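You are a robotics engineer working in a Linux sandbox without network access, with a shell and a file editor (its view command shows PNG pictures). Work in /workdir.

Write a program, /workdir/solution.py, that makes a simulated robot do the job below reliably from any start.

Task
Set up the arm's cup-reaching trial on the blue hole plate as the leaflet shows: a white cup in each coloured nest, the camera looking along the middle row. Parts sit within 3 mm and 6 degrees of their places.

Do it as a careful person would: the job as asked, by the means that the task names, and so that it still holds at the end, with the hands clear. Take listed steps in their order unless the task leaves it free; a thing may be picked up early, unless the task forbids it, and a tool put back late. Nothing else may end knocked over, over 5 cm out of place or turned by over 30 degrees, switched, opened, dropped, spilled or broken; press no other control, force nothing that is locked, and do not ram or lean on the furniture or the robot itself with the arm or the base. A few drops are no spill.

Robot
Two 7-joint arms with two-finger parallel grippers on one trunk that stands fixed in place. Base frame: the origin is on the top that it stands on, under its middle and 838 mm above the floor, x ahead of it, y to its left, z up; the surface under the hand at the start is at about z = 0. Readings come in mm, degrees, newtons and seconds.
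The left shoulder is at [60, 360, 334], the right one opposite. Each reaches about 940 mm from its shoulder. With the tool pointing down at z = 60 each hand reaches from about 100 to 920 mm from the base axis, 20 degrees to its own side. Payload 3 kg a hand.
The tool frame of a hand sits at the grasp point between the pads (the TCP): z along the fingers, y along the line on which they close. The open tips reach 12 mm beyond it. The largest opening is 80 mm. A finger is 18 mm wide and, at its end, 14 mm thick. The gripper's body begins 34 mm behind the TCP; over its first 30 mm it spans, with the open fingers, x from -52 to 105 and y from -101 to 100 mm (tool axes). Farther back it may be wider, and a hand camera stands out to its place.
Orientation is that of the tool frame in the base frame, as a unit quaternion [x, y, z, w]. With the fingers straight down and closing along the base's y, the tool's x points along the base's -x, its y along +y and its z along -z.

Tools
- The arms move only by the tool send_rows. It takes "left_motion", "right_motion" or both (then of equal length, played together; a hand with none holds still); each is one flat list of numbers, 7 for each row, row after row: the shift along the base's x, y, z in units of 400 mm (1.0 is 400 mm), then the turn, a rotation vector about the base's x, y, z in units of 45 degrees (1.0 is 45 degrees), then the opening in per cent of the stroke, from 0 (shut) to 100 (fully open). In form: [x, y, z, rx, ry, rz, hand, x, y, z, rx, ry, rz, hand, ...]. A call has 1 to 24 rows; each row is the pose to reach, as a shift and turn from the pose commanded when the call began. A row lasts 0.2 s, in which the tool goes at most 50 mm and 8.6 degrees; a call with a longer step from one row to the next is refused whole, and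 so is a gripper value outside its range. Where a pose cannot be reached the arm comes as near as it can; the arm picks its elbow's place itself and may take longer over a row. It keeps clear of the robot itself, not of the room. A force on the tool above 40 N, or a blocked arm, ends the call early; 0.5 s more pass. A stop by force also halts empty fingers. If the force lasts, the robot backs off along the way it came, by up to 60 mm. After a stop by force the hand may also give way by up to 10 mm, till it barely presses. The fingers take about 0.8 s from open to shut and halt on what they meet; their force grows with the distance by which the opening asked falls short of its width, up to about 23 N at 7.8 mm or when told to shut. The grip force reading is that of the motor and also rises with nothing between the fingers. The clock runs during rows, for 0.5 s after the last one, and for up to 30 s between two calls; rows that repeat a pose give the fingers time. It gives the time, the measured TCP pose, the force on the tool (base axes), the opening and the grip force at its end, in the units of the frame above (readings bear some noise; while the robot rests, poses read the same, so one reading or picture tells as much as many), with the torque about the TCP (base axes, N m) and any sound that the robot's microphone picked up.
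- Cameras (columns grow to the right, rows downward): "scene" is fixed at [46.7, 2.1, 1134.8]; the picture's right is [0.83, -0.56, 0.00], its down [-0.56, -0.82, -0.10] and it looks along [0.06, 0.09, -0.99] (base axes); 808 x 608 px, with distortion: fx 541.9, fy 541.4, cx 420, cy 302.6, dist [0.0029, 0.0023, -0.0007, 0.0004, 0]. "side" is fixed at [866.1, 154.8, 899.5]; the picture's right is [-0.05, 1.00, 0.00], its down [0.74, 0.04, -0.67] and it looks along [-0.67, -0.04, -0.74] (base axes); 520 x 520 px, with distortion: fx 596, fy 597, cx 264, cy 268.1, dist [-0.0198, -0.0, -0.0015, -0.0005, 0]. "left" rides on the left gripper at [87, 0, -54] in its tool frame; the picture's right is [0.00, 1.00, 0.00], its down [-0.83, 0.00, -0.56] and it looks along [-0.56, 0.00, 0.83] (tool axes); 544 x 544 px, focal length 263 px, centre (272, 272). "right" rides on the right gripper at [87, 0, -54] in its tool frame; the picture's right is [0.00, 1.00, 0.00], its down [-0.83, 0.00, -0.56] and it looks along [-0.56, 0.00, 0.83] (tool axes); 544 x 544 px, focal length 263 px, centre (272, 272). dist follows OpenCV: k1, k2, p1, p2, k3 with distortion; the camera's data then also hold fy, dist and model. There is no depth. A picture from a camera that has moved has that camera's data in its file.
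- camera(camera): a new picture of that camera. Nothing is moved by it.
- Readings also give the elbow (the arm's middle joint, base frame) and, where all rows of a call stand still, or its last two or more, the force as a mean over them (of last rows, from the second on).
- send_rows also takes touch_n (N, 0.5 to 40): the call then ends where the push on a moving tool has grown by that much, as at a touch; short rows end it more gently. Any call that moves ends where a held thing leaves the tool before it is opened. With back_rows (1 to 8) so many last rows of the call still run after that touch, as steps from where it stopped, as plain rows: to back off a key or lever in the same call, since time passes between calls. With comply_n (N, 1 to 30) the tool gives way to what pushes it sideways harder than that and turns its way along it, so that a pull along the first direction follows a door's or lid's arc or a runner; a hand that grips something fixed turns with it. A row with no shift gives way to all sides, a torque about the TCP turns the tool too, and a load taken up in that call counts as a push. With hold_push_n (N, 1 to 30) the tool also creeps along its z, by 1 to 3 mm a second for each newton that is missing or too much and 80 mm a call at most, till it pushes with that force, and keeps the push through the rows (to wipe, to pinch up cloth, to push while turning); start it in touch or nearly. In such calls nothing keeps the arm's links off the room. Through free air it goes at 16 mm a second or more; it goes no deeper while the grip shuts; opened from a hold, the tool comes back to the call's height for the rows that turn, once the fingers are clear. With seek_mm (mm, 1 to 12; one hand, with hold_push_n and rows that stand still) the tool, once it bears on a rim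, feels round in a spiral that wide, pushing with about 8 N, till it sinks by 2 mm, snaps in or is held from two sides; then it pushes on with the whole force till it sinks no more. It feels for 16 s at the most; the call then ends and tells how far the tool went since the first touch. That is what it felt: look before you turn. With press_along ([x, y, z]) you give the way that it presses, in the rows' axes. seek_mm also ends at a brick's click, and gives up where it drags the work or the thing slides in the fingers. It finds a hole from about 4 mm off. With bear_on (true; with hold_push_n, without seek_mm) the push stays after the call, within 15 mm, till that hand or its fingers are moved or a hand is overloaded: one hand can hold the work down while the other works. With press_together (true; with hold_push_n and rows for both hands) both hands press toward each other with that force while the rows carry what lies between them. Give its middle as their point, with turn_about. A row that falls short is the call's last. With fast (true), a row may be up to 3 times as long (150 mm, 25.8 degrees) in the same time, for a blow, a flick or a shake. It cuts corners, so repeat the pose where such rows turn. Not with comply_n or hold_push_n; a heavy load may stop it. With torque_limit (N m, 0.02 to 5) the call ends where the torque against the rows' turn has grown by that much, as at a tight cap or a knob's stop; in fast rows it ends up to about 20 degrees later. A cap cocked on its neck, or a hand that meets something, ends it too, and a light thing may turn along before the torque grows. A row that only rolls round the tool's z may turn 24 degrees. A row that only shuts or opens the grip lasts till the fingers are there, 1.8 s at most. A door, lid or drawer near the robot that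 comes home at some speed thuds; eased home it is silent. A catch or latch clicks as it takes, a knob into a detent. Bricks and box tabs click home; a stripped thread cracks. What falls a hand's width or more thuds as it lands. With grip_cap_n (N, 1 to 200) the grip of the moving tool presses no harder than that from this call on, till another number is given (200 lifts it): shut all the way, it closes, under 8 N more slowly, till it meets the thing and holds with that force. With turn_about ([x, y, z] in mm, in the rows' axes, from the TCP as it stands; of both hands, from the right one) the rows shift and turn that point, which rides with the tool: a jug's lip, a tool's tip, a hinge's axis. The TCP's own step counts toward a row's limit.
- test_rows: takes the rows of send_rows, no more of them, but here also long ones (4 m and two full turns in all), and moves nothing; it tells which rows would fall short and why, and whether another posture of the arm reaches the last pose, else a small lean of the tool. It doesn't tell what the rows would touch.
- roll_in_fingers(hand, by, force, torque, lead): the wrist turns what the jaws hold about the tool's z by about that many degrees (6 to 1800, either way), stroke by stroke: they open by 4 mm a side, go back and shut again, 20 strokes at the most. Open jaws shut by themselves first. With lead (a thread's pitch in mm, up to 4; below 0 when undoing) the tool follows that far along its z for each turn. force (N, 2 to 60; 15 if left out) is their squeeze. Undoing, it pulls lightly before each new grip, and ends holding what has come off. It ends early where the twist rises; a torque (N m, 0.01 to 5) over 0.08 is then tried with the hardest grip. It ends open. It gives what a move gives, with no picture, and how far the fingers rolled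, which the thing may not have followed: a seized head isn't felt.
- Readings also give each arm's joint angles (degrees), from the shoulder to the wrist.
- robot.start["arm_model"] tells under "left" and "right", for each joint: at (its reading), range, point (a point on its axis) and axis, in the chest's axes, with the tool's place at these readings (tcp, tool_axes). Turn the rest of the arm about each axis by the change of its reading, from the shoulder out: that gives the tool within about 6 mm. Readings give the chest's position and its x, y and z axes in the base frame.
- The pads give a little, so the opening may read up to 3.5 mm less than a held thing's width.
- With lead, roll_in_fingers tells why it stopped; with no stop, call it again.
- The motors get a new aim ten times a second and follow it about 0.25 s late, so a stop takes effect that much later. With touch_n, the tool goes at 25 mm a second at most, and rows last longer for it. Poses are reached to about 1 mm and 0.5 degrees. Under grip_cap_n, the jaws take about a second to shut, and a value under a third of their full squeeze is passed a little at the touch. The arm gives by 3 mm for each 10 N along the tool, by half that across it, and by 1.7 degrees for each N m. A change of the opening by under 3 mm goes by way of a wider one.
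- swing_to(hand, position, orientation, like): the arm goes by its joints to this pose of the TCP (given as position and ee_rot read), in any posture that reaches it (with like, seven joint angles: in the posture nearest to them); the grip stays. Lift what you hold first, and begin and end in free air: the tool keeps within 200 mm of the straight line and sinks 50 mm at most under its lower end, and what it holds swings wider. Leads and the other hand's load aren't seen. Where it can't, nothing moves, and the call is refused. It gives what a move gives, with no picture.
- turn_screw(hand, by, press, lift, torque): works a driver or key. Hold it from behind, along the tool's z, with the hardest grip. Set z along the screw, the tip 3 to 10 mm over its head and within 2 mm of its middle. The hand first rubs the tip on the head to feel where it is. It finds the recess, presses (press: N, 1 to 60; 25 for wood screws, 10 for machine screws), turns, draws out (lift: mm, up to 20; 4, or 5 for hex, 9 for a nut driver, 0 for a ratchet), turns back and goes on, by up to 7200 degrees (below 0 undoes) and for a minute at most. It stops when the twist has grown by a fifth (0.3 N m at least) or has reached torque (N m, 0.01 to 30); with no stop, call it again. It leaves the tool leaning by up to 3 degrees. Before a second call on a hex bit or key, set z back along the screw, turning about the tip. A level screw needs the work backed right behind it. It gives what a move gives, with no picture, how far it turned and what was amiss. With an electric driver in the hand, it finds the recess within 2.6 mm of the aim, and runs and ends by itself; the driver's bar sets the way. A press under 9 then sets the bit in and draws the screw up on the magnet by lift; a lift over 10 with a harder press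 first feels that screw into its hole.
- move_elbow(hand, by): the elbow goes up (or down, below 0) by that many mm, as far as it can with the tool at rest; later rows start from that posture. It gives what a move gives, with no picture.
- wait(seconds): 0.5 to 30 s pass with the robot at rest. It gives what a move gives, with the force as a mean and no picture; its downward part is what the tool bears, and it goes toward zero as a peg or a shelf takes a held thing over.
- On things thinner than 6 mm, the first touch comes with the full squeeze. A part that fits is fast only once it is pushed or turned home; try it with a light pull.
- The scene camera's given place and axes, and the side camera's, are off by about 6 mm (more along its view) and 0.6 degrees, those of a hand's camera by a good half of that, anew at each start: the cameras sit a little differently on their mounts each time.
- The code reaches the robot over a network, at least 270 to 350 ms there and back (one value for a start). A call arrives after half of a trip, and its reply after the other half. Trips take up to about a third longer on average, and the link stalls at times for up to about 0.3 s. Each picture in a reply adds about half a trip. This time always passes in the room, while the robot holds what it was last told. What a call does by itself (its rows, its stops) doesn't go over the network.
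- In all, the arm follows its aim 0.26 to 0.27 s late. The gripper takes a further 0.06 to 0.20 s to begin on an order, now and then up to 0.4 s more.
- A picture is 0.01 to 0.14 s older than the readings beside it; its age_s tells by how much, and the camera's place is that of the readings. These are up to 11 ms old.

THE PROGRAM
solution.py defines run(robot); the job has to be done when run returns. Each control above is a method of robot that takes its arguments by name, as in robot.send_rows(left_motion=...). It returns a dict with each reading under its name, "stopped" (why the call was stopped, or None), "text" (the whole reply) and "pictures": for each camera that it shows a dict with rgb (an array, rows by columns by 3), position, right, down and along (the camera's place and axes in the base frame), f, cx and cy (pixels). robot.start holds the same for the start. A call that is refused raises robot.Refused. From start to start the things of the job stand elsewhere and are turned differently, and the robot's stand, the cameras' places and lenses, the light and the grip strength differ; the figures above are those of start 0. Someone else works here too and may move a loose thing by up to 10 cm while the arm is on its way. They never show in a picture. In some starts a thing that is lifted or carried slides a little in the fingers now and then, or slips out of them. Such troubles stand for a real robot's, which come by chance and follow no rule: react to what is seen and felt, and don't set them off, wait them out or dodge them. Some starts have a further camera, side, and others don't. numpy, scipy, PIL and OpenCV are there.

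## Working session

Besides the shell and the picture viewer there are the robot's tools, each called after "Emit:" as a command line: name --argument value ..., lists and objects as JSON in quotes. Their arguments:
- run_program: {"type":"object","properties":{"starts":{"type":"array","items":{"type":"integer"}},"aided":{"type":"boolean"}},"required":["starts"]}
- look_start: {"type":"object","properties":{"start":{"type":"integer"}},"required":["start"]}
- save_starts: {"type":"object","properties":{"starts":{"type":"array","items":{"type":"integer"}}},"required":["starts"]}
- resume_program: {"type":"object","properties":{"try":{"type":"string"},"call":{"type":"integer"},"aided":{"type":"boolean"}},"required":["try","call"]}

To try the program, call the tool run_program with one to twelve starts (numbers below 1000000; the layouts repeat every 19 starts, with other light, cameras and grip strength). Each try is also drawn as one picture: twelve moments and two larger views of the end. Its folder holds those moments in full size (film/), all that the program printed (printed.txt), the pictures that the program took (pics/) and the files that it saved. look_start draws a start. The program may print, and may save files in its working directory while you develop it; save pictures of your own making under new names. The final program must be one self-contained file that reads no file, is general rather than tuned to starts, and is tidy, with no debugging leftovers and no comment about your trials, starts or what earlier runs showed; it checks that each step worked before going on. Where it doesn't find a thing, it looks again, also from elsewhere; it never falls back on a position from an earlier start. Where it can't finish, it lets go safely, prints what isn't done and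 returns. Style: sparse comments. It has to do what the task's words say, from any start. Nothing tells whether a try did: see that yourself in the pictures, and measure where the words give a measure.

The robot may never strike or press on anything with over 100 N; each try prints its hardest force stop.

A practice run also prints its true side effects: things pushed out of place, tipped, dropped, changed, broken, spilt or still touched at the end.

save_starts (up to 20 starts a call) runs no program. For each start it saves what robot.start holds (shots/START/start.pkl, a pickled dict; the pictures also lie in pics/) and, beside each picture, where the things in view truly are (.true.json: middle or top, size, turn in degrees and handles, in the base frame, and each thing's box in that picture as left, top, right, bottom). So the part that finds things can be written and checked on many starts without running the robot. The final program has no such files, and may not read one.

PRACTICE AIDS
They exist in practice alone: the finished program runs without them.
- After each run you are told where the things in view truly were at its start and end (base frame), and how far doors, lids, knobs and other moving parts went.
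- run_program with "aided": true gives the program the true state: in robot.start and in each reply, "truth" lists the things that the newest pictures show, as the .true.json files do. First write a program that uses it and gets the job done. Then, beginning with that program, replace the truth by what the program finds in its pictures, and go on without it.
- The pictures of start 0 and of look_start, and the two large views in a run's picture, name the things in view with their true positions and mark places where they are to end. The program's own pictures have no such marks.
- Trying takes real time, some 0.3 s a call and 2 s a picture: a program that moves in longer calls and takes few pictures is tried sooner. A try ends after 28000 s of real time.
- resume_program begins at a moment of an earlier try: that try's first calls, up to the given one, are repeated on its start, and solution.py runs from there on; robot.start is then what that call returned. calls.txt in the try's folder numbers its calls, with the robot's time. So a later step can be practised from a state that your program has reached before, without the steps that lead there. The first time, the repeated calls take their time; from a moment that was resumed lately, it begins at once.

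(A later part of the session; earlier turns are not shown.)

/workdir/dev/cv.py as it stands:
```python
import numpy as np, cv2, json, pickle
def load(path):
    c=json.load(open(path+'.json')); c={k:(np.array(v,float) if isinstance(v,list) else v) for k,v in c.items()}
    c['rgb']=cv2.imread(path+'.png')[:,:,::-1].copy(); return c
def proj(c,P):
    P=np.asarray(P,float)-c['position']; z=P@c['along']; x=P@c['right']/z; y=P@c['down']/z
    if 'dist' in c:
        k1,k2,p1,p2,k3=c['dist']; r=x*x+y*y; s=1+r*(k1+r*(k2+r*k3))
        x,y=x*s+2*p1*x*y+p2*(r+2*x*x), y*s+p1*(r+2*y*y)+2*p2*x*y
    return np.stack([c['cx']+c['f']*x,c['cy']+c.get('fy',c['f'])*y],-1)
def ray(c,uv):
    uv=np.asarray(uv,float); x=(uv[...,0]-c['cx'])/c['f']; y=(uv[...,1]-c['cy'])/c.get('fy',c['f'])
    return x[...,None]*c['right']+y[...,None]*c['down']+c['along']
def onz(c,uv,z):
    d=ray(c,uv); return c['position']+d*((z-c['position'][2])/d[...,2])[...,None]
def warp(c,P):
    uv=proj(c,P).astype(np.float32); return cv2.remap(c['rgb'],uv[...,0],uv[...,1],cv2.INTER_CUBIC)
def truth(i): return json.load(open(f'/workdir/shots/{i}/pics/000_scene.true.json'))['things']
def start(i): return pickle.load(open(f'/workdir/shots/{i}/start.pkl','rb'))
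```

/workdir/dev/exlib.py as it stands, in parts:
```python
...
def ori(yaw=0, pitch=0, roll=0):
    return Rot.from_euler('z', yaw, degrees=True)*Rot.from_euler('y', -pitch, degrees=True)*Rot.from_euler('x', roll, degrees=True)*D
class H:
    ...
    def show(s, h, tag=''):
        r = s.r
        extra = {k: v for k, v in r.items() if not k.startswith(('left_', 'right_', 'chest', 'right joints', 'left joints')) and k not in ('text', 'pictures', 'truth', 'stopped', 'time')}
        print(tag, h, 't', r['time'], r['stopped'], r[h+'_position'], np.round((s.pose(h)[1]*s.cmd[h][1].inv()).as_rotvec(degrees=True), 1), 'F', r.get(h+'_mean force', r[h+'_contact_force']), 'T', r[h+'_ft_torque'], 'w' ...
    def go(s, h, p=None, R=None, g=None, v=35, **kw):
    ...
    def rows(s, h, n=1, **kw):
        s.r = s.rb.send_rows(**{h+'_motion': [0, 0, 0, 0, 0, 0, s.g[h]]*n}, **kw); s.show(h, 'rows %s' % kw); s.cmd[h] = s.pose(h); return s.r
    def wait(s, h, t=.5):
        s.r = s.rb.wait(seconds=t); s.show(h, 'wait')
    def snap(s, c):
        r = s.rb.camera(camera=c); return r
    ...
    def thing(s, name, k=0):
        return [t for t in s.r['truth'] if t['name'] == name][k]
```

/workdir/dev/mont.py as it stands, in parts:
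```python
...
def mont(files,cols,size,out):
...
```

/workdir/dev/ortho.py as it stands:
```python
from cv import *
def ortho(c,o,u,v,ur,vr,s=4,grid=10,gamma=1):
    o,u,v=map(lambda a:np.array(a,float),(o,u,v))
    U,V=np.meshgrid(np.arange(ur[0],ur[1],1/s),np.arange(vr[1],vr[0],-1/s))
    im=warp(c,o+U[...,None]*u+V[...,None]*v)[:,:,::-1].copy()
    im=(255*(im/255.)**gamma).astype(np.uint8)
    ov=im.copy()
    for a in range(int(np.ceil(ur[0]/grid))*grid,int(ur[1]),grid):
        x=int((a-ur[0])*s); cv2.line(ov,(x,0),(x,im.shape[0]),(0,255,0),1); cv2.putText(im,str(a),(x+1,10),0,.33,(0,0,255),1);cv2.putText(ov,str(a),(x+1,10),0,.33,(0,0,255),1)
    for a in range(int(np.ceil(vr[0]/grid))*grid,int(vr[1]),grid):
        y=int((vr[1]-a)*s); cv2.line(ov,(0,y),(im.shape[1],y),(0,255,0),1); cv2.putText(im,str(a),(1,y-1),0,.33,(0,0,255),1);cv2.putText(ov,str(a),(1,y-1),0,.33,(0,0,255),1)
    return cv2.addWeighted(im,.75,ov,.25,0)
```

Emit:
run_program --starts '[0]' --aided true

```text
start 0: the program ran to its end; ended at 220 s after 105 calls; force stops 0; side effects: none; picture: runs/005_start0/film.png
truly, at the start (base frame, mm): short post middle [416.0, 66.0, 22.0], turned -50.0 degrees; red cup nest middle [298.0, 400.0, 15.0], turned 6.0 degrees; white trial cup middle [138.0, 195.0, 25.0], turned 92.0 degrees; medium post middle [176.0, -25.0, 13.0], turned -91.0 degrees; yellow cup nest middle [406.0, -42.0, 14.0], turned -82.0 degrees; white trial cup middle [452.0, 385.0, 25.0], turned 59.0 degrees; tall post middle [21.0, -126.0, 47.0], turned 143.0 degrees; green cup nest middle [100.0, 11.0, 15.0], turned 111.0 degrees; white trial cup middle [437.0, 149.0, 25.0], turned -3.0 degrees; camera mast middle [415.0, -165.0, 69.0], turned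 -90.0 degrees; white trial camera middle [337.0, 221.0, 39.0], turned -121.0 degrees; leaflet middle [613.0, 21.0, 133.0], turned -83.0 degrees
truly, at the end (base frame, mm): short post middle [255.0, 5.0, 26.0], turned -45.0 degrees; red cup nest middle [298.0, 400.0, 15.0], turned 6.0 degrees; white trial cup middle [138.0, 195.0, 25.0], turned 92.0 degrees; medium post middle [176.0, -25.0, 13.0], turned -91.0 degrees; yellow cup nest middle [406.0, -42.0, 14.0], turned -82.0 degrees; white trial cup middle [452.0, 385.0, 25.0], turned 59.0 degrees; tall post middle [21.0, -126.0, 47.0], turned 143.0 degrees; green cup nest middle [255.0, 5.0, 49.0], turned 20.0 degrees; white trial cup middle [254.0, 6.0, 79.0], turned 41.0 degrees; camera mast middle [241.0, 159.0, 31.0], turned -138.0 degrees; white trial camera middle [337.0, 221.0, 39.0], turned -121.0 degrees; leaflet middle [613.0, 21.0, 133.0], turned -83.0 degrees
414.4, -166.8, 140.2] [-0.2  0.1  0.2] F [-0.4, -0.8, -1.1] T [-0.03, -0.01, -0.04] w 26.1 23.4 
go [ 415. -165.  200.] right t 176.8 None [414.5, -165.3, 201.1] [-0.3  0.2  0.2] F [0.7, -0.3, -1.8] T [-0.02, 0.0, 0.03] w 26.1 22.8 
go [400.  30. 200.] right t 179.5 None [399.3, 31.0, 199.8] [-0.1 -0.1  0.1] F [0.3, -0.2, -1.2] T [-0.01, 0.01, -0.01] w 26.1 23.0 
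go [450.  30. 300.] right t 181.3 None [451.3, 30.9, 299.7] [-0.1 -0.1  0. ] F [-0.6, -0.1, -1.4] T [-0.02, -0.01, -0.01] w 26.1 23.0 
wait right t 183.1 None [451.0, 31.2, 299.4] [-0.1 -0.1  0. ] F [-0.19, -0.01, -1.56] T [-0.02, -0.02, 0.01] w 26.1 23.2 
go [450. 110. 325.] left t 185.9 None [448.5, 108.5, 323.7] [-0.  -0.1  0. ] F [0.4, -0.1, 1.0] T [0.0, 0.02, -0.01] w 79.9 0.1 
go [450. 260. 330.] left t 188.6 None [449.2, 261.3, 328.2] [-0.1 -0.1  0.1] F [0.3, -0.3, -0.4] T [-0.01, 0.0, -0.03] w 79.9 0.1 
go [400.  30. 200.] right t 190.5 None [399.4, 28.5, 201.0] [-0.1 -0.2  0.1] F [0.3, 0.7, -2.5] T [0.05, -0.02, 0.01] w 26.1 22.8 
go [310. 172. 178.] right t 193.0 None [308.9, 173.6, 175.8] [-0.2 -0.2  0.1] F [0.2, 0.3, 0.1] T [0.01, 0.0, -0.01] w 0.0 17.4 
go [310. 172. 140.] right t 194.0 stopped in row 1 (right hand): the held thing left the tool; the commanded pose is now the measured one [309.1, 173.3, 175.9] [-0.1 -0.1  0. ] F [0.2, 1.1, -0.7] T [0.0, 0.03, 0.03] w 0.0 17.4 {'stopped in row 1 (right hand)': 'the held thing left the tool; the commanded pose is now the measured one'}
wait right t 195.3 None [309.2, 173.3, 175.9] [0. 0. 0.] F [0.17, 0.1, 0.01] T [-0.02, 0.01, 0.01] w 0.0 17.4 
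go [310. 172. 114.] right t 200.0 None [309.3, 172.4, 114.7] [-0.1 -0.1  0. ] F [-0.4, -0.1, -0.1] T [-0.01, 0.02, 0.02] w 0.0 17.4 
wait right t 201.3 None [309.3, 172.3, 114.7] [-0.1 -0.1  0. ] F [0.25, -0.21, -0.23] T [0.01, -0.01, 0.01] w 0.0 17.2 
rows {'hold_push_n': 12, 'seek_mm': 4} right t 214.2 None [309.6, 172.9, 34.1] [-0.1 -0.1  0. ] F [0.06, 0.07, 0.0] T [0.01, -0.01, 0.03] w 0.0 17.4 
wait right t 215.6 None [309.6, 172.9, 34.1] [0. 0. 0.] F [-0.09, 0.27, -0.03] T [0.0, 0.0, 0.03] w 0.0 17.5 
go [309.6 172.9  34.1] right t 217.2 None [309.5, 172.9, 34.0] [0. 0. 0.] F [-0.14, -0.06, 0.14] T [0.02, 0.02, -0.02] w 48.3 0.1 
go [310. 170. 200.] right t 219.6 None [310.3, 168.8, 199.5] [0. 0. 0.] F [-0.9, 0.8, -0.2] T [0.04, 0.01, 0.02] w 48.3 0.0 
{'name': 'camera mast', 'centre': [241.0, 159.0, 31.0], 'size': [26.0, 26.0, 129.0], 'yaw': -138.0, 'tilt': 90, 'foot_top_z': [13.0, 49.0]}
```

```bash
cd /workdir; cut -c1-330 runs/005_start0/printed.txt | grep -v 'left t'
```

```text
go [600. -75. 380.] right t 1.8 None [600.4, -75.7, 381.3] [0. 0. 0.] F [-0.1, -0.9, -0.6] T [0.02, 0.01, 0.03] w 80.0 0.2 
go [ 400. -100.  300.] right t 4.6 None [401.0, -100.8, 300.7] [ 0.  -0.1 -0.1] F [0.3, 0.1, -0.2] T [-0.05, 0.02, 0.02] w 80.0 0.0 
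go [416.  66. 150.] right t 15.2 None [414.9, 67.6, 150.5] [-0.1 -0.1  0.1] F [-0.6, -0.3, -0.6] T [-0.01, 0.0, -0.02] w 48.1 0.1 
wait right t 17.1 None [414.9, 67.3, 150.5] [ 0.1 -0.1  0. ] F [-0.01, -0.11, 0.05] T [0.0, 0.0, 0.02] w 48.1 0.0 
go [416.  66.  36.] right t 18.9 None [416.8, 66.7, 35.4] [0. 0. 0.] F [0.3, 0.8, 0.3] T [0.0, 0.01, 0.0] w 48.1 0.1 
go [416.  66.  36.] right t 20.9 None [416.9, 66.4, 35.6] [ 0.1 -0.1  0. ] F [0.07, -0.03, 0.11] T [0.0, -0.01, -0.01] w 25.4 23.0 
wait right t 22.2 None [416.9, 66.4, 35.6] [ 0.1 -0.1  0. ] F [0.44, -0.01, 0.31] T [0.01, -0.03, 0.02] w 25.4 22.7 
go [416.  66. 150.] right t 24.1 None [417.1, 65.2, 150.3] [ 0.1 -0.1  0. ] F [-0.4, -0.3, -0.3] T [0.0, 0.01, 0.01] w 25.4 22.5 
go [400.  30. 200.] right t 25.5 None [399.2, 30.7, 200.2] [0.1 0.1 0. ] F [-0.1, -0.1, -0.3] T [-0.01, 0.01, 0.01] w 25.4 23.0 
go [450.  30. 300.] right t 27.3 None [447.8, 30.6, 300.0] [0.1 0.1 0. ] F [0.7, -0.1, -0.6] T [-0.03, -0.02, -0.01] w 25.4 23.1 
wait right t 29.2 None [447.4, 30.9, 299.7] [ 0.1 -0.1  0. ] F [0.02, -0.18, -0.37] T [-0.02, -0.01, 0.02] w 25.4 23.0 
go [400.  30. 200.] right t 36.6 None [398.1, 29.1, 201.5] [ 0.1 -0.1  0. ] F [0.9, 0.9, -0.3] T [-0.04, 0.03, 0.0] w 25.4 23.5 
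go [255.   5. 100.] right t 39.1 None [253.9, 6.3, 100.9] [0.1 0.1 0. ] F [0.1, 0.0, -0.3] T [0.02, -0.01, 0.0] w 25.4 23.3 
go [255.   5.  62.] right t 40.4 None [252.6, 5.8, 60.7] [ 0.1 -0.1  0. ] F [0.5, 0.2, -0.3] T [0.01, 0.01, 0.0] w 25.3 23.2 
wait right t 41.7 None [252.7, 5.8, 61.0] [ 0.1 -0.1  0. ] F [0.17, -0.21, -0.43] T [0.01, -0.01, 0.0] w 25.3 23.0 
go [255.   5.  36.] right t 43.9 stopped in row 5 (right hand): the force on the tool changed by as much as was asked; the commanded pose now lies on the row's line, as far along as the tool got [254.6, 4.8, 52.7] [ 0.1 -0.1  0. ] F [0.6, 1.9, -0.1] T [0.04, -0.01, -0.02] w 25.3 23.0 {'stopped in row 5 (right hand)': "the force 
wait right t 45.2 None [254.6, 4.8, 52.8] [0. 0. 0.] F [0.45, 0.43, 0.15] T [0.04, -0.06, 0.01] w 25.3 23.2 
rows {'hold_push_n': 12, 'seek_mm': 4} right t 52.0 stopped in row 4 (right hand): it sank and bears again, or is held from two sides; the commanded pose is now the measured one [254.5, 7.6, 40.1] [-0.5 -0.2  0.2] F [0.94, 0.19, 6.21] T [-0.01, -0.05, 0.01] w 25.3 22.8 {'the right tool went since the first touch': [-0.3, 2.2, 0.
wait right t 53.3 None [254.5, 7.6, 40.1] [0. 0. 0.] F [0.95, -0.54, 0.49] T [0.01, -0.01, -0.02] w 25.3 22.9 
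go [254.5   7.6  40.1] right t 54.5 None [254.5, 7.6, 40.0] [0. 0. 0.] F [-0.07, -0.16, 0.1] T [-0.01, 0.02, -0.04] w 48.1 0.0 
go [255.   5. 150.] right t 56.4 None [253.4, 4.3, 150.4] [0. 0. 0.] F [-0.3, -0.2, 0.5] T [-0.01, 0.05, 0.03] w 48.1 0.0 
{'name': 'short post', 'centre': [255.0, 5.0, 26.0], 'size': [26.0, 26.0, 44.0], 'yaw': -49.0, 'tilt': 0, 'foot_top_z': [4.0, 48.0]}
go [110.  11. 200.] right t 61.2 None [109.7, 10.6, 198.6] [ 0.2 -0.1 -0.2] F [0.3, 0.7, -0.2] T [-0.03, 0.01, -0.02] w 72.6 0.0 
go [110.  11. 175.] right t 65.5 None [109.1, 11.9, 175.0] [ 0.   0.2 -0.2] F [-0.6, 0.4, -0.8] T [-0.04, 0.03, 0.01] w 72.6 0.0 
go [110.  11. 150.] right t 69.8 None [110.9, 11.5, 149.8] [-0.3 -0.1 -0.3] F [0.0, -0.1, -0.4] T [-0.02, 0.03, 0.02] w 72.6 0.0 
go [100.  11.  24.] right t 71.8 None [101.1, 12.3, 24.7] [ 0.1 -0.   0.1] F [-0.8, 0.7, -0.2] T [-0.01, -0.01, 0.02] w 72.6 0.0 
go [100.  11.  24.] right t 74.1 None [101.5, 11.9, 24.7] [ 0.1 -0.   0.1] F [0.0, -0.32, 0.29] T [0.0, 0.0, 0.02] w 51.0 22.8 
wait right t 75.5 None [101.5, 11.9, 24.7] [ 0.1 -0.1  0.1] F [0.01, 0.2, 0.09] T [0.01, -0.02, 0.01] w 51.0 23.1 
go [110.  11. 150.] right t 77.6 None [109.1, 9.4, 148.4] [-0.  -0.   0.1] F [0.7, -0.1, -0.1] T [0.0, 0.03, 0.01] w 51.0 22.8 
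go [250.  11. 150.] right t 79.6 None [253.1, 11.1, 149.8] [ 0.1 -0.   0.1] F [0.3, 0.3, 0.0] T [0.0, 0.01, -0.01] w 51.0 22.9 
go [400.  30. 200.] right t 84.0 None [400.6, 30.6, 199.6] [-0.2  0.2 -0.2] F [-0.4, -0.3, -0.6] T [0.06, 0.03, 0.01] w 51.0 22.7 
go [450.  30. 300.] right t 86.0 None [449.5, 28.1, 300.4] [-0.1  0.2 -0.2] F [0.0, -0.3, -0.9] T [0.02, -0.03, -0.03] w 51.0 23.0 
wait right t 87.8 None [449.3, 28.3, 300.5] [-0.1  0.2 -0.2] F [0.02, -0.04, -0.14] T [0.0, -0.01, -0.01] w 51.0 23.1 
go [400.  30. 200.] right t 95.3 None [399.4, 29.3, 198.9] [-0.1  0.2 -0.2] F [0.3, -0.4, -0.7] T [-0.01, 0.02, -0.01] w 51.0 23.0 
go [257.   5. 116.] right t 97.8 None [254.9, 6.0, 118.3] [-0.1  0.2 -0.2] F [0.3, -0.4, 0.3] T [0.01, 0.01, 0.0] w 51.0 22.9 
go [257.   5.  78.] right t 99.0 None [255.4, 5.5, 79.6] [-0.1  0.2 -0.2] F [0.7, 0.2, 0.3] T [0.04, -0.01, -0.03] w 51.0 22.4 
wait right t 100.3 None [255.3, 5.5, 79.9] [-0.1  0.2 -0.2] F [0.05, -0.02, -0.14] T [0.01, -0.03, 0.01] w 51.0 22.9 
go [257.   5.  52.] right t 103.0 stopped in row 7 (right hand): the force on the tool changed by as much as was asked; the commanded pose now lies on the row's line, as far along as the tool got [255.5, 4.4, 58.9] [-0.1  0.2 -0.2] F [0.0, -0.6, 1.8] T [0.01, -0.02, -0.02] w 51.0 23.2 {'stopped in row 7 (right hand)': "the force
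wait right t 104.5 None [255.7, 4.6, 59.0] [-0.2  0.1  0. ] F [-0.95, -1.65, 1.22] T [-0.07, 0.05, 0.01] w 51.0 23.4 
rows {'hold_push_n': 12, 'seek_mm': 4} right t 122.0 None [253.1, 1.3, 59.2] [ 0.3 -1.5  0. ] F [-0.14, -0.44, 7.59] T [-0.11, -0.17, 0.0] w 51.0 22.7 {'the right tool went since the first touch': [-2.6, -3.1, 0.2]}
wait right t 123.3 None [253.1, 1.3, 59.2] [ 0.1 -0.1 -0.2] F [5.08, -0.68, 10.28] T [-0.12, -0.17, -0.01] w 51.0 22.8 
go [253.1   1.3  59.2] right t 125.0 None [253.3, 1.3, 59.2] [ 0.1 -0.1 -0.2] F [0.28, 0.06, 0.21] T [-0.01, 0.01, -0.02] w 72.6 0.1 
go [255.   5. 150.] right t 126.6 None [252.4, 4.0, 147.3] [ 0.3  0.3 -0.2] F [1.0, 1.3, -0.2] T [0.0, -0.03, 0.01] w 72.6 0.0 
{'name': 'green cup nest', 'centre': [255.0, 5.0, 49.0], 'size': [52.0, 52.0, 29.0], 'yaw': 20.0, 'tilt': 0, 'foot_top_z': [34.0, 63.0]}
go [437. 149. 150.] right t 129.9 None [435.1, 148.1, 144.3] [ 0.5  0.3 -0.2] F [0.0, 0.4, 1.0] T [-0.01, 0.01, 0.01] w 72.6 0.0 
go [437. 149.  36.] right t 131.8 None [436.0, 149.5, 37.2] [ 0.2 -0.1  0.1] F [0.4, 0.5, 0.9] T [0.02, 0.04, 0.03] w 72.6 0.1 
go [437. 149.  36.] right t 134.9 None [435.7, 149.3, 37.1] [ 0.2 -0.1  0.1] F [0.16, -0.13, 0.01] T [0.04, 0.0, -0.02] w 50.3 7.2 
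wait right t 136.2 None [435.7, 149.3, 37.1] [ 0.2 -0.1  0.1] F [0.36, 0.13, 0.13] T [0.03, 0.02, 0.01] w 50.3 6.5 
go [437. 149. 150.] right t 138.1 None [436.2, 149.2, 150.6] [ 0.2 -0.1  0.1] F [-0.4, -0.3, -1.1] T [0.01, 0.01, 0.02] w 50.3 7.0 
go [400.  30. 200.] right t 140.7 None [399.0, 28.8, 200.8] [ 0.3 -0.2  0.2] F [-0.4, 0.3, -1.3] T [-0.01, 0.01, -0.01] w 50.3 6.8 
go [450.  30. 300.] right t 142.5 None [448.7, 29.5, 300.0] [ 0.2 -0.1  0.2] F [0.1, -1.4, -1.0] T [0.0, 0.0, 0.0] w 50.3 7.0 
wait right t 144.4 None [448.6, 29.5, 299.6] [ 0.2 -0.1  0.2] F [0.17, 0.04, -0.48] T [0.0, -0.01, 0.01] w 50.3 6.6 
go [400.  30. 200.] right t 151.8 None [399.6, 28.9, 201.9] [ 0.2 -0.2  0.2] F [-0.7, 0.5, -0.3] T [0.04, -0.02, -0.01] w 50.3 6.8 
go [255.   5. 150.] right t 154.1 None [253.1, 4.4, 152.9] [ 0.2 -0.2  0.2] F [1.3, 0.1, -0.1] T [0.03, -0.02, -0.01] w 50.3 6.5 
go [255.   5.  80.] right t 158.1 stopped in row 16 (right hand): the force on the tool changed by as much as was asked; the commanded pose now lies on the row's line, as far along as the tool got [254.1, 5.0, 90.9] [ 0.2 -0.1  0.2] F [0.6, -0.5, 0.6] T [0.0, -0.01, -0.02] w 49.8 6.3 {'stopped in row 16 (right hand)': "the force
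wait right t 159.5 None [254.1, 5.1, 91.2] [0. 0. 0.] F [0.07, 0.04, -0.54] T [-0.01, -0.02, -0.02] w 49.8 7.0 
go [254.1   5.   90.9] right t 160.9 None [254.1, 5.1, 91.2] [-0.   0.  -0.1] F [0.22, 0.28, -0.2] T [-0.02, 0.03, 0.03] w 72.0 0.0 
go [255.   5. 190.] right t 162.9 None [256.3, 4.9, 190.5] [-0.   0.  -0.1] F [-0.2, -0.5, -0.9] T [0.03, 0.0, 0.0] w 72.0 0.2 
[{'name': 'white trial cup', 'centre': [138.0, 195.0, 25.0], 'size': [54.0, 52.0, 50.0], 'yaw': 92.0, 'tilt': 0, 'foot_top_z': [0.0, 51.0]}, {'name': 'white trial cup', 'centre': [452.0, 385.0, 25.0], 'size': [54.0, 52.0, 50.0], 'yaw': 59.0, 'tilt': 0, 'foot_top_z': [0.0, 51.0]}, {'name': 'white trial cup', 'centre': [254.0, 6.0
go [ 415. -165.  190.] right t 166.4 None [415.0, -165.5, 191.5] [-0.2  0.2  0.2] F [-0.7, -0.6, 0.4] T [0.0, -0.03, 0.0] w 47.6 0.1 
go [ 415. -165.  118.] right t 168.1 None [414.3, -165.2, 118.4] [-0.2  0.1  0.2] F [0.1, 0.1, -0.8] T [-0.04, -0.02, -0.02] w 47.6 0.1 
go [ 415. -165.  118.] right t 169.5 None [414.4, -165.1, 118.8] [-0.2  0.1  0.2] F [0.18, 0.12, 0.03] T [-0.01, 0.0, 0.0] w 26.1 23.3 
wait right t 170.8 None [414.4, -165.1, 118.8] [-0.2  0.1  0.2] F [0.4, -0.11, -0.03] T [0.02, 0.02, 0.04] w 26.1 23.2 
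go [ 415. -165.  123.] right t 172.3 None [414.6, -165.6, 122.7] [-0.2  0.1  0.2] F [-0.1, 0.2, -1.3] T [0.0, 0.01, 0.01] w 26.1 22.7 
go [ 415. -165.  128.] right t 173.8 None [414.6, -164.9, 127.8] [-0.2  0.1  0.2] F [0.8, -0.2, -2.7] T [-0.01, -0.01, -0.02] w 26.1 22.8 
go [ 415. -165.  140.] right t 175.4 None [414.4, -166.8, 140.2] [-0.2  0.1  0.2] F [-0.4, -0.8, -1.1] T [-0.03, -0.01, -0.04] w 26.1 23.4 
go [ 415. -165.  200.] right t 176.8 None [414.5, -165.3, 201.1] [-0.3  0.2  0.2] F [0.7, -0.3, -1.8] T [-0.02, 0.0, 0.03] w 26.1 22.8 
go [400.  30. 200.] right t 179.5 None [399.3, 31.0, 199.8] [-0.1 -0.1  0.1] F [0.3, -0.2, -1.2] T [-0.01, 0.01, -0.01] w 26.1 23.0 
go [450.  30. 300.] right t 181.3 None [451.3, 30.9, 299.7] [-0.1 -0.1  0. ] F [-0.6, -0.1, -1.4] T [-0.02, -0.01, -0.01] w 26.1 23.0 
wait right t 183.1 None [451.0, 31.2, 299.4] [-0.1 -0.1  0. ] F [-0.19, -0.01, -1.56] T [-0.02, -0.02, 0.01] w 26.1 23.2 
go [400.  30. 200.] right t 190.5 None [399.4, 28.5, 201.0] [-0.1 -0.2  0.1] F [0.3, 0.7, -2.5] T [0.05, -0.02, 0.01] w 26.1 22.8 
go [310. 172. 178.] right t 193.0 None [308.9, 173.6, 175.8] [-0.2 -0.2  0.1] F [0.2, 0.3, 0.1] T [0.01, 0.0, -0.01] w 0.0 17.4 
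wait right t 195.3 None [309.2, 173.3, 175.9] [0. 0. 0.] F [0.17, 0.1, 0.01] T [-0.02, 0.01, 0.01] w 0.0 17.4 
go [310. 172. 114.] right t 200.0 None [309.3, 172.4, 114.7] [-0.1 -0.1  0. ] F [-0.4, -0.1, -0.1] T [-0.01, 0.02, 0.02] w 0.0 17.4 
wait right t 201.3 None [309.3, 172.3, 114.7] [-0.1 -0.1  0. ] F [0.25, -0.21, -0.23] T [0.01, -0.01, 0.01] w 0.0 17.2 
rows {'hold_push_n': 12, 'seek_mm': 4} right t 214.2 None [309.6, 172.9, 34.1] [-0.1 -0.1  0. ] F [0.06, 0.07, 0.0] T [0.01, -0.01, 0.03] w 0.0 17.4 
wait right t 215.6 None [309.6, 172.9, 34.1] [0. 0. 0.] F [-0.09, 0.27, -0.03] T [0.0, 0.0, 0.03] w 0.0 17.5 
go [309.6 172.9  34.1] right t 217.2 None [309.5, 172.9, 34.0] [0. 0. 0.] F [-0.14, -0.06, 0.14] T [0.02, 0.02, -0.02] w 48.3 0.1 
go [310. 170. 200.] right t 219.6 None [310.3, 168.8, 199.5] [0. 0. 0.] F [-0.9, 0.8, -0.2] T [0.04, 0.01, 0.02] w 48.3 0.0 
{'name': 'camera mast', 'centre': [241.0, 159.0, 31.0], 'size': [26.0, 26.0, 129.0], 'yaw': -138.0, 'tilt': 90, 'foot_top_z': [13.0, 49.0]}
```

```bash
cd /workdir
ls runs/005_start0/pics/*.png | tail -n +5 | sed 's/.*\///' | tr '\n' ' '; python3 - <<'E'
import sys,glob; sys.path.insert(0,'dev')
from ortho import *; from mont import mont
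L=sorted(glob.glob('runs/005_start0/pics/*_left.png'))[1:]
T=[(447.4,30.9,299.7),(449.3,28.3,300.5),(448.6,29.5,299.6),(451,31.2,299.4)]
ims=[ortho(load(f[:-4]),t,[-1,0,0],[0,0,1],(-36,36),(-125,25),s=5.5,grid=10) for f,t in zip(L,T)]
cv2.imwrite('dev/m1.png',np.hstack(ims))
R=sorted(glob.glob('runs/005_start0/pics/*_right.png'))[1:]
mont([cv2.imread(f)[::-1,::-1].copy() for f in R][:15],5,(320,320),'dev/m2.png')
E
```

```text
010_right.png 019_right.png 021_left.png 029_right.png 037_right.png 044_right.png 054_right.png 057_left.png 064_right.png 073_right.png 077_right.png 085_right.png 088_left.png 097_right.png 111_right.png 113_left.png 120_right.png 129_right.png 
```

View /workdir/dev/m1.png

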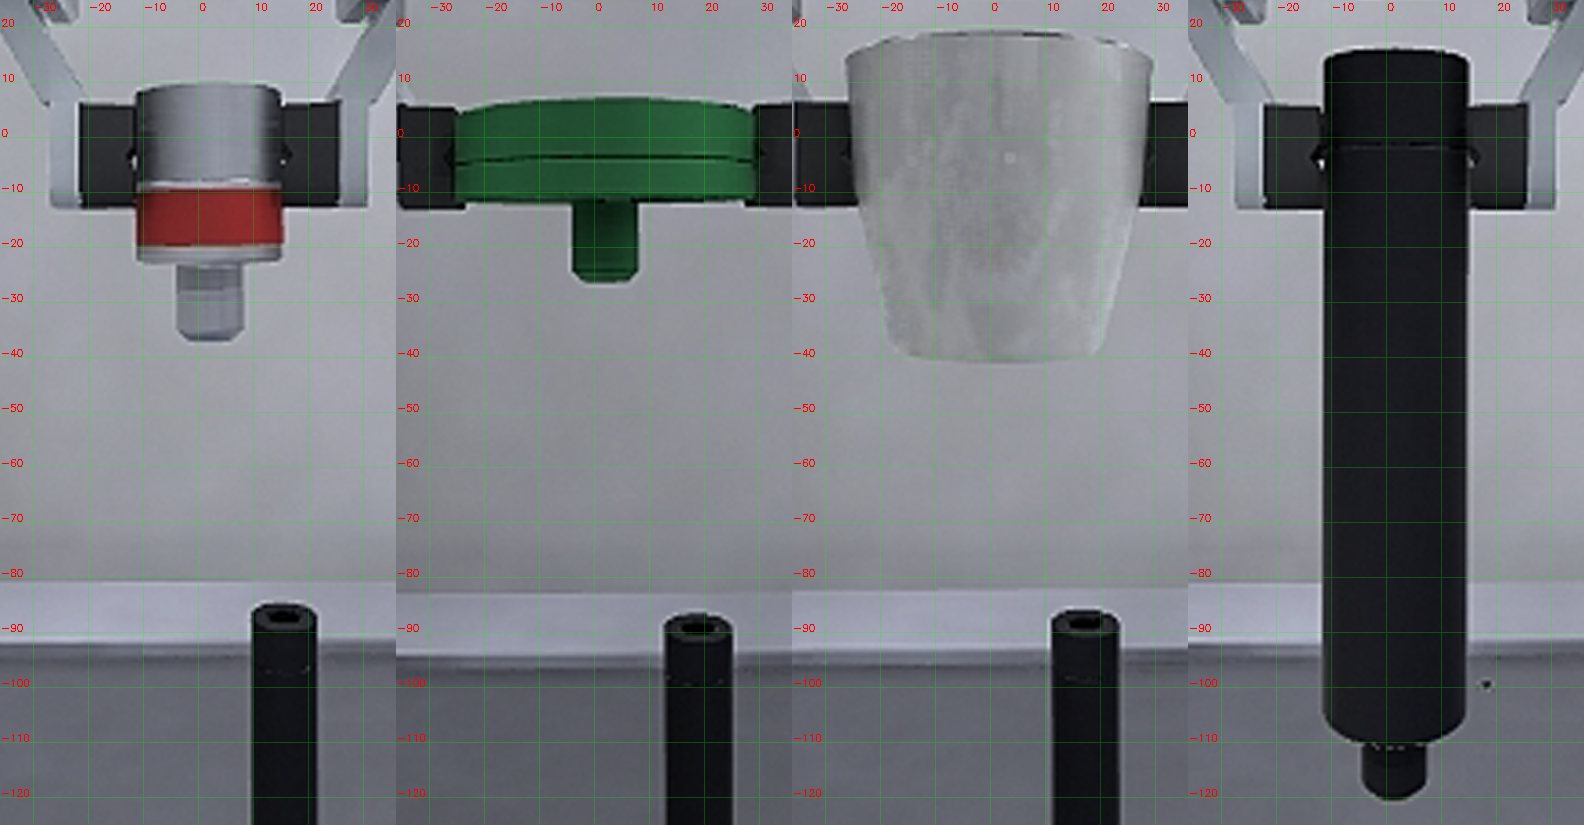

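View /workdir/dev/m2.png

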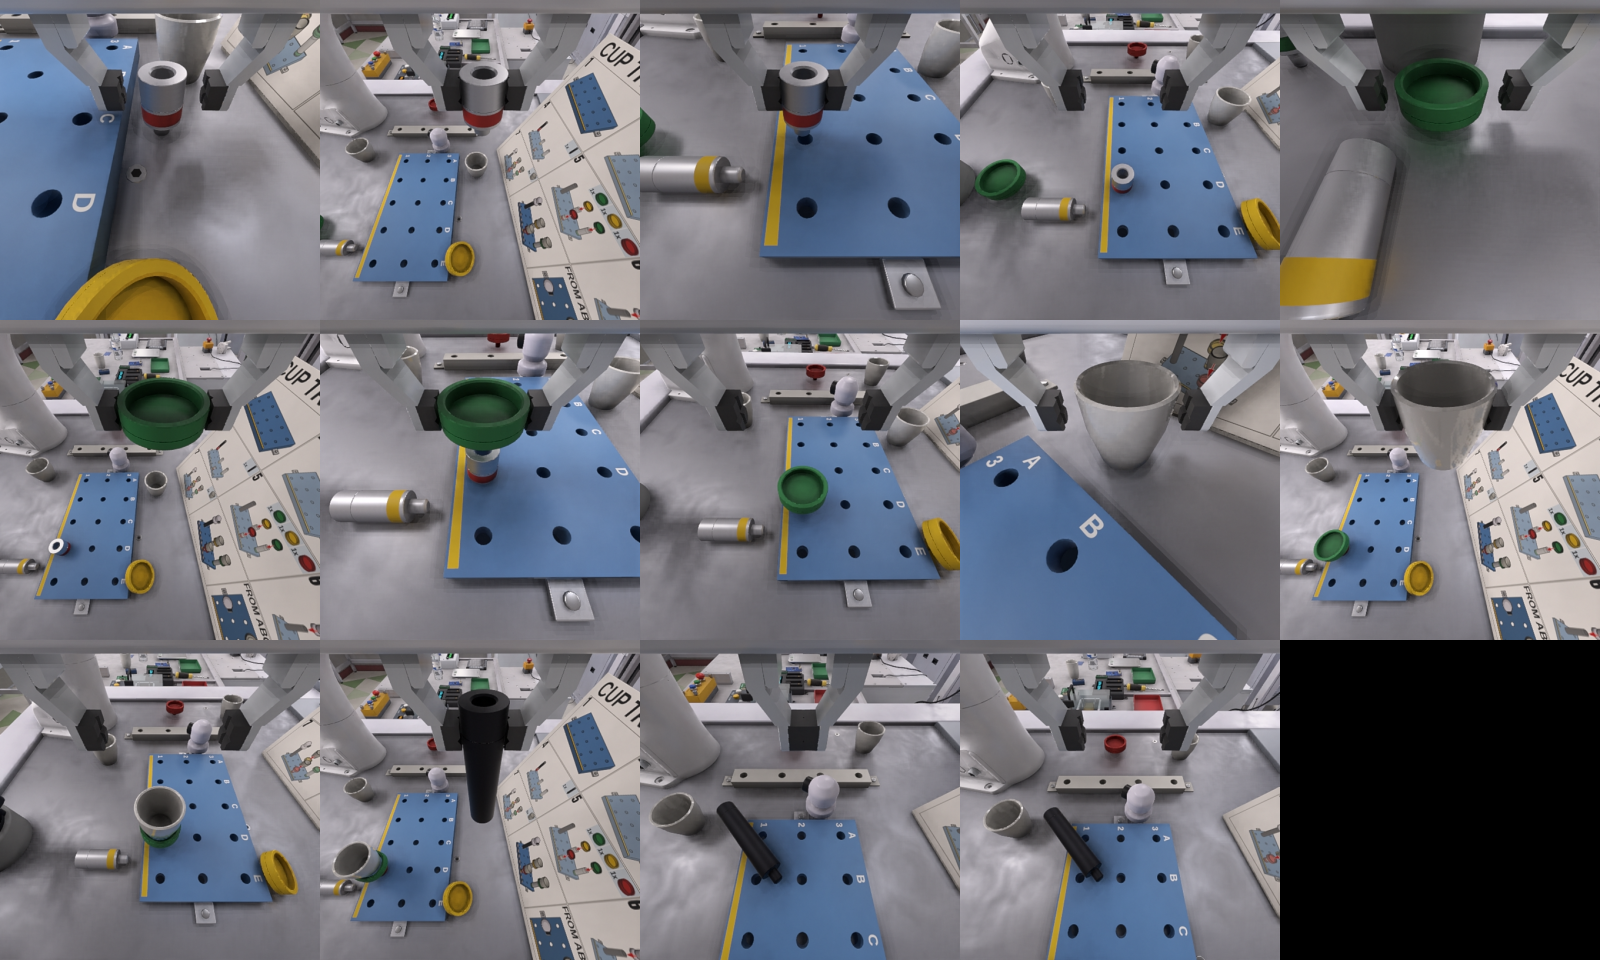

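```bash
cd /workdir
cat > dev/kin.py <<'E'
import numpy as np
from scipy.spatial.transform import Rotation as Rot
SIDE = {'left': 1, 'right': -1}
LOW = np.radians([-164, -99, -164, 6, -164, -33, -209])
HIGH = np.radians([164, 99, 164, 174, 164, 179, 119])
def turn(axis, a):
    a = np.asarray(a, float)
    R = np.zeros(a.shape + (3, 3))
    i, j = (axis + 1) % 3, (axis + 2) % 3
    R[..., axis, axis] = 1
    R[..., i, i] = R[..., j, j] = np.cos(a)
    R[..., j, i] = np.sin(a)
    R[..., i, j] = -np.sin(a)
    return R
def fk(hand, q):
    s = -SIDE[hand]
    p = np.zeros(q.shape[:-1] + (3,)) + [60, 360 * SIDE[hand], 334]
    R = np.eye(3)
    P, F = [], []
    for k, (axis, sign, step) in enumerate([(2, s, (0, 0, 0)), (1, 1, (0, 0, 316)), (2, s, (82.5, 0, 0)), (1, 1, (-82.5, 0, 384)), (2, s, (0, 0, 0)), (1, 1, (0, 0, 88)), (0, s, (207, 0, 0))]):
        R = R @ turn(axis, sign * q[..., k])
        P.append(p); F.append(R)
        p = p + R @ np.array(step, float)
    return P, F, p
E
python3 - <<'E'
import sys; sys.path.insert(0,'dev')
from cv import *; from kin import *
np.set_printoptions(suppress=True,precision=3,linewidth=150)
for i in (0,3,10):
  s=start(i)
  for h in ('left','right'):
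    m=s['arm_model'][h]; q=np.radians(m['at']); P,F,p=fk(h,q)
    print(h,np.abs(np.array(P)-[0,0,334]-m['point']).max().round(2),p-[0,0,334]-m['tcp'],[round(float(F[k][:,a]@m['axis'][k]),3) for k,a in enumerate([2,1,2,1,2,1,0])],(F[6].T@np.array(m['tool_axes']).T).round(2).tolist(), P[3]-s[h+'_elbow'])
print({tuple(start(i)['arm_model']['left']['point'][0]) for i in range(19)})
E
```

```text
left 87.95 [-294.926    4.808  119.06 ] [-1.0, 1.0, -1.0, 1.0, -1.0, 1.0, 0.0] [[1.0, 0.02, -0.0], [-0.02, 1.0, -0.02], [-0.0, 0.02, 1.0]] [-3.979  0.265  0.55 ]
right 78.04 [-261.723 -136.335  118.863] [1.0, 1.0, 1.0, 1.0, 1.0, 1.0, 0.0] [[0.89, -0.46, 0.0], [0.41, 0.79, 0.46], [-0.21, -0.41, 0.89]] [ 1.261  0.124 -0.819]
left 87.81 [-294.381  -18.898  118.936] [-1.0, 1.0, -1.0, 1.0, -1.0, 1.0, -0.0] [[1.0, -0.06, 0.0], [0.06, 1.0, 0.06], [-0.0, -0.06, 1.0]] [-0.025  0.299 -0.019]
right 76.98 [-258.026 -143.017  118.933] [1.0, 1.0, 1.0, 1.0, 1.0, 1.0, -0.0] [[0.87, -0.49, -0.0], [0.42, 0.76, 0.49], [-0.24, -0.42, 0.87]] [ 0.754 -0.694  1.427]
left 84.73 [-284.022  -79.717  118.992] [-1.0, 1.0, -1.0, 1.0, -1.0, 1.0, 0.0] [[0.96, -0.27, -0.0], [0.26, 0.93, 0.27], [-0.07, -0.26, 0.96]] [ 1.055 -3.201  1.699]
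right 68.8 [-230.786 -183.834  118.98 ] [1.0, 1.0, 1.0, 1.0, 1.0, 1.0, 0.0] [[0.78, -0.62, 0.0], [0.49, 0.61, 0.62], [-0.39, -0.49, 0.78]] [-1.223 -1.235 -0.093]
{(60.0, 360.0, 0.0)}
```

```bash
cd /workdir; cat > dev/kin.py <<'E'
import numpy as np
from scipy.spatial.transform import Rotation as Rot
SIDE = {'left': 1, 'right': -1}
LOW = np.radians([-164, -99, -164, 6, -164, -33, -209])
HIGH = np.radians([164, 99, 164, 174, 164, 179, 119])
LINKS = np.array([(0, 0, 0), (0, 0, 316), (82.5, 0, 0), (-82.5, 0, 384), (0, 0, 0), (-88, 0, 0), (0, 0, 207)])
def turn(axis, a):
    a = np.asarray(a, float)
    R = np.zeros(a.shape + (3, 3))
    i, j = (axis + 1) % 3, (axis + 2) % 3
    R[..., axis, axis] = 1
    R[..., i, i] = R[..., j, j] = np.cos(a)
    R[..., j, i] = np.sin(a)
    R[..., i, j] = -np.sin(a)
    return R
def shoulder(hand):
    return np.array([60., 360 * SIDE[hand], 334])
def fk(hand, q):
    p, R, P, F = np.zeros(q.shape[:-1] + (3,)) + shoulder(hand), np.eye(3), [], []
    for k in range(7):
        R = R @ (turn(1, q[..., k]) if k % 2 else turn(2, -SIDE[hand] * q[..., k]))
        P.append(p); F.append(R)
        p = p + R @ LINKS[k]
    return P, F, p
def ik(hand, p, R, q7):
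    s = -SIDE[hand]
    F = R @ turn(2, -s * q7)
    d = p - 207 * F[..., 2] + 88 * F[..., 0] - shoulder(hand)
    u, v = np.hypot(82.5, 316), np.hypot(82.5, 384)
    with np.errstate(invalid='ignore'):
        q4 = np.arccos(((d * d).sum(-1) - u * u - v * v) / (2 * u * v)) + np.arctan2(82.5, 316) + np.arctan2(82.5, 384)
        a = 82.5 * np.cos(q4) - 316 * np.sin(q4) - 82.5
        b = 82.5 * np.sin(q4) + 316 * np.cos(q4) + 384
        e = np.einsum('...ij,...i->...j', F, d)
        first = np.arcsin(-e[..., 1] / a)
    out = []
    for q5 in (first, np.pi - first):
        q6 = np.arctan2(a * np.cos(q5), b) - np.arctan2(e[..., 0], e[..., 2])
        M = F @ turn(1, -q6) @ turn(2, -q5) @ turn(1, -q4)
        for flip in (1, -1):
            q1 = np.arctan2(flip * M[..., 1, 2], flip * M[..., 0, 2])
            q2 = flip * np.arccos(np.clip(M[..., 2, 2], -1, 1))
            q3 = np.arctan2(flip * M[..., 2, 1], -flip * M[..., 2, 0])
            out.append(np.stack(np.broadcast_arrays(s * q1, q2, s * q3, q4, s * q5, q6, q7), -1))
    mid = (LOW + HIGH) / 2
    return (np.stack(out, -2) - mid + np.pi) % (2 * np.pi) - np.pi + mid
E
python3 - <<'E'
import sys; sys.path.insert(0,'dev')
from cv import *; from kin import *
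np.set_printoptions(suppress=True,precision=1,linewidth=150)
s=start(10)
for h in ('left','right'):
    m=s['arm_model'][h]; q=np.radians(m['at']); P,F,p=fk(h,q)
    print(p-s[h+'_position'],Rot.from_matrix(F[6]).as_quat().round(3),m['at']); print(np.degrees(ik(h,p,F[6],q[6])))
E
cat > dev/ex.py <<'E'
def run(robot):
    s = H(robot); log = []
    np.set_printoptions(suppress=True, precision=1, linewidth=170)
    s.show = lambda h, tag='': (print(tag, s.r['time'], s.r['stopped'], s.r[h+'_position'], s.r[h+'_joint angles'], [v for k, v in s.r.items() if 'reach' in k]), log.append((h, tag, s.r[h+'_position'], s.r[h+'_ee_rot'], s.r[h+'_joint angles'])))
    def swing(h, q):
        q = np.radians(q); P, F, p = fk(h, q); R = Rot.from_matrix(F[6])
        try:
            s.r = robot.swing_to(hand=h, position=p.tolist(), orientation=R.as_quat().tolist(), like=np.degrees(q).tolist())
            s.cmd[h] = (p, R); s.show(h, 'swing %s %s' % (p, np.degrees(q))); print('    ', {k: v for k, v in s.r.items() if not k.startswith(('left_', 'right_', 'chest', 'truth', 'text'))})
        except robot.Refused as e: print('refused', p, np.degrees(q), e)
    def sol(h, p, R, q7):
        Q = ik(h, np.array(p, float), R.as_matrix(), np.radians(q7)); ok = ((Q > LOW+.05) & (Q < HIGH-.05)).all(-1); Q = Q[ok]
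        return np.degrees(Q[np.argmin(np.abs(Q[:, [0, 2, 4]]).sum(1))])
    h = 'right'
    s.go(h, [600, -75, 400]); s.go(h, [400, -100, 350], ori(0))
    swing(h, sol(h, [400, -100, 300], ori(0), 10))
    s.wait(h, 2); s.rows(h, 10)
    s.go(h, [400, -100, 250]); s.go(h, [400, -100, 300]); s.go(h, [400, -100, 250]); s.go(h, [400, -100, 300])
    s.go(h, [300, -50, 300]); s.go(h, [300, -50, 300], ori(60));
    swing(h, sol(h, [400, -100, 300], ori(0), 90))
    s.go(h, [400, -100, 250]); s.go(h, [400, -100, 300]); s.go(h, [400, -100, 250], v=8); s.go(h, [400, -100, 300])
    s.go(h, [300, 100, 300]); s.go(h, [400, -200, 300]); s.go(h, [300, 100, 300]); s.go(h, [400, -200, 300])
    swing(h, sol(h, [300, -100, 250], ori(-120), -80))
    swing(h, sol(h, [300, -100, 250], ori(120), -190))
    s.go(h, [300, -100, 200])
    swing(h, [-20, -20, 0, 130, 0, 70, 0])
    h = 'left'
    s.go(h, [450, 330, 300])
    # camera part
    s.go(h, [337, 221, 200], ori(-121+90-90+90), g=100); 
    print(s.thing('white trial camera'))
    s.go(h, [337, 221, 150], ori(-31-0)); s.snap(h)
    s.go(h, [337, 221, 56]); s.snap(h); s.go(h, g=0); s.wait(h); print(s.r['left_width']); s.snap(h); s.go(h, [337, 221, 200])
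    s.go(h, [450, 150, 300], ori(0)); s.snap(h)
    swing('right', sol('right', [450, 45, 305], ori(90, 55), -10))
    s.snap('right')
    for a in (-45, -90, -135): s.go(h, [450, 150, 300], ori(a)); s.snap('right')
    pickle.dump(log, open('log.pkl', 'wb'))
E
python3 - <<'E'
import sys; sys.path.insert(0,'dev')
from kin import *; from exlib import ori
np.set_printoptions(suppress=True,precision=1,linewidth=150)
for p,R in (([400,-100,300],ori(0)),([300, -100, 250], ori(-120)),([300, -100, 250], ori(120)),([450, -10, 305], ori(90, 55))):
  print(p)
  for q7 in range(-200,120,20):
    Q=ik('right',np.array(p,float),R.as_matrix(),np.radians(q7)); ok=((Q>LOW+.05)&(Q<HIGH-.05)).all(-1)
    if ok.any(): print(np.degrees(Q[ok]).round().astype(int).tolist())
E
```

```text
[-0.2  0.1  0.1] [ 0.  1. -0. -0.] [-17.47, -37.43, 4.84, 162.34, 3.59, 55.05, -15.69]
[[ 162.5   37.4 -175.2  162.3    3.6   55.   -15.7]
 [ -17.5  -37.4    4.8  162.3    3.6   55.   -15.7]
 [ -13.3  152.9  178.7  162.3  176.4  189.4  -15.7]
 [ 166.7 -152.9   -1.3  162.3  176.4  189.4  -15.7]]
[-0.1  0.1 -0.2] [0. 1. 0. 0.] [33.5, 19.91, 4.58, 95.63, -1.73, 64.52, 38.56]
[[  33.5   19.9    4.6   95.6   -1.7   64.5   38.6]
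 [-146.5  -19.9 -175.4   95.6   -1.7   64.5   38.6]
 [  36.4  125.2  179.    95.6 -178.3  150.4   38.6]
 [-143.6 -125.2   -1.    95.6 -178.3  150.4   38.6]]
[400, -100, 300]
[[142, 52, -114, 140, 48, 74, 0], [-38, -52, 66, 140, 48, 74, 0]]
[[-11, -27, 46, 143, 22, 59, 20]]
[[46, -19, -8, 143, -3, 55, 40]]
[[-86, 31, 126, 142, -29, 61, 60], [94, -31, -54, 142, -29, 61, 60]]
[[-62, 62, 112, 139, -55, 82, 80], [118, -62, -68, 139, -55, 82, 80]]
[300, -100, 250]
[[33, -29, 15, 160, 10, 49, -200]]
[[-109, 31, 154, 159, -17, 50, -180], [71, -31, -26, 159, -17, 50, -180]]
[[-78, 46, 124, 157, -43, 62, -160], [102, -46, -56, 157, -43, 62, -160]]
[[-55, 87, 112, 153, -69, 97, -140], [125, -87, -68, 153, -69, 97, -140]]
[300, -100, 250]
[[156, 72, -113, 154, 62, 83, -120], [-24, -72, 67, 154, 62, 83, -120]]
[[0, -40, 49, 158, 36, 57, -100]]
[[33, -29, 15, 160, 10, 49, -80]]
[[-109, 31, 154, 159, -17, 50, -60], [71, -31, -26, 159, -17, 50, -60]]
[[-78, 46, 124, 157, -43, 62, -40], [102, -46, -56, 157, -43, 62, -40]]
[[-55, 87, 112, 153, -69, 97, -20], [125, -87, -68, 153, -69, 97, -20]]
[450, -10, 305]
[[-69, 33, 108, 145, 47, 17, -100], [111, -33, -72, 145, 47, 17, -100], [114, 92, -106, 145, 133, 123, -100], [-66, -92, 74, 145, 133, 123, -100]]
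[[-66, 44, 102, 148, 19, 11, -80], [114, -44, -78, 148, 19, 11, -80]]
[[-64, 51, 97, 149, -8, 11, -60], [116, -51, -83, 149, -8, 11, -60]]
[[-63, 59, 93, 147, -35, 14, -40], [117, -59, -87, 147, -35, 14, -40]]
[[-61, 77, 91, 143, -65, 27, -20], [119, -77, -89, 143, -65, 27, -20]]
```

```bash
cd /workdir
sed -i "s/ori(0), 10))/ori(0), 0))/; s/ori(0), 90))/ori(0), 72))/; s/ori(-120), -80))/ori(-120), -195))/; s/ori(120), -190))/ori(120), -80))/; s/\[450, 45, 305\], ori(90, 55), -10/[450, 30, 295], ori(90, 55), -90/; s/s.go(h, \[337, 221, 200\], ori(-121+90-90+90), g=100); /s.go(h, [337, 221, 200], ori(0), g=100)/; s/ori(-31-0)/ori(-59)/" dev/ex.py; sed -i "s/ori(-59)/ori(-31)/" dev/ex.py; cat dev/exlib.py dev/kin.py dev/ex.py > solution.py; python3 - <<'E'
import sys; sys.path.insert(0,'dev')
from cv import *
c=load('runs/004_start0/pics/036_left'); g=c['rgb'].astype(int).sum(2); uv=proj(c,[337,221,55]); print(uv)
ys,xs=np.nonzero(g[int(uv[1])-70:int(uv[1])+70,int(uv[0])-50:int(uv[0])+60]<70); p=onz(c,[xs.mean()+int(uv[0])-50,ys.mean()+int(uv[1])-70],52)-[337,221,0]; print(p,np.degrees(np.arctan2(p[1],p[0])))
E
```

```text
[272.21844443 239.20425613]
[-20.22159045   5.34630599  52.        ] 165.19064764990281
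```

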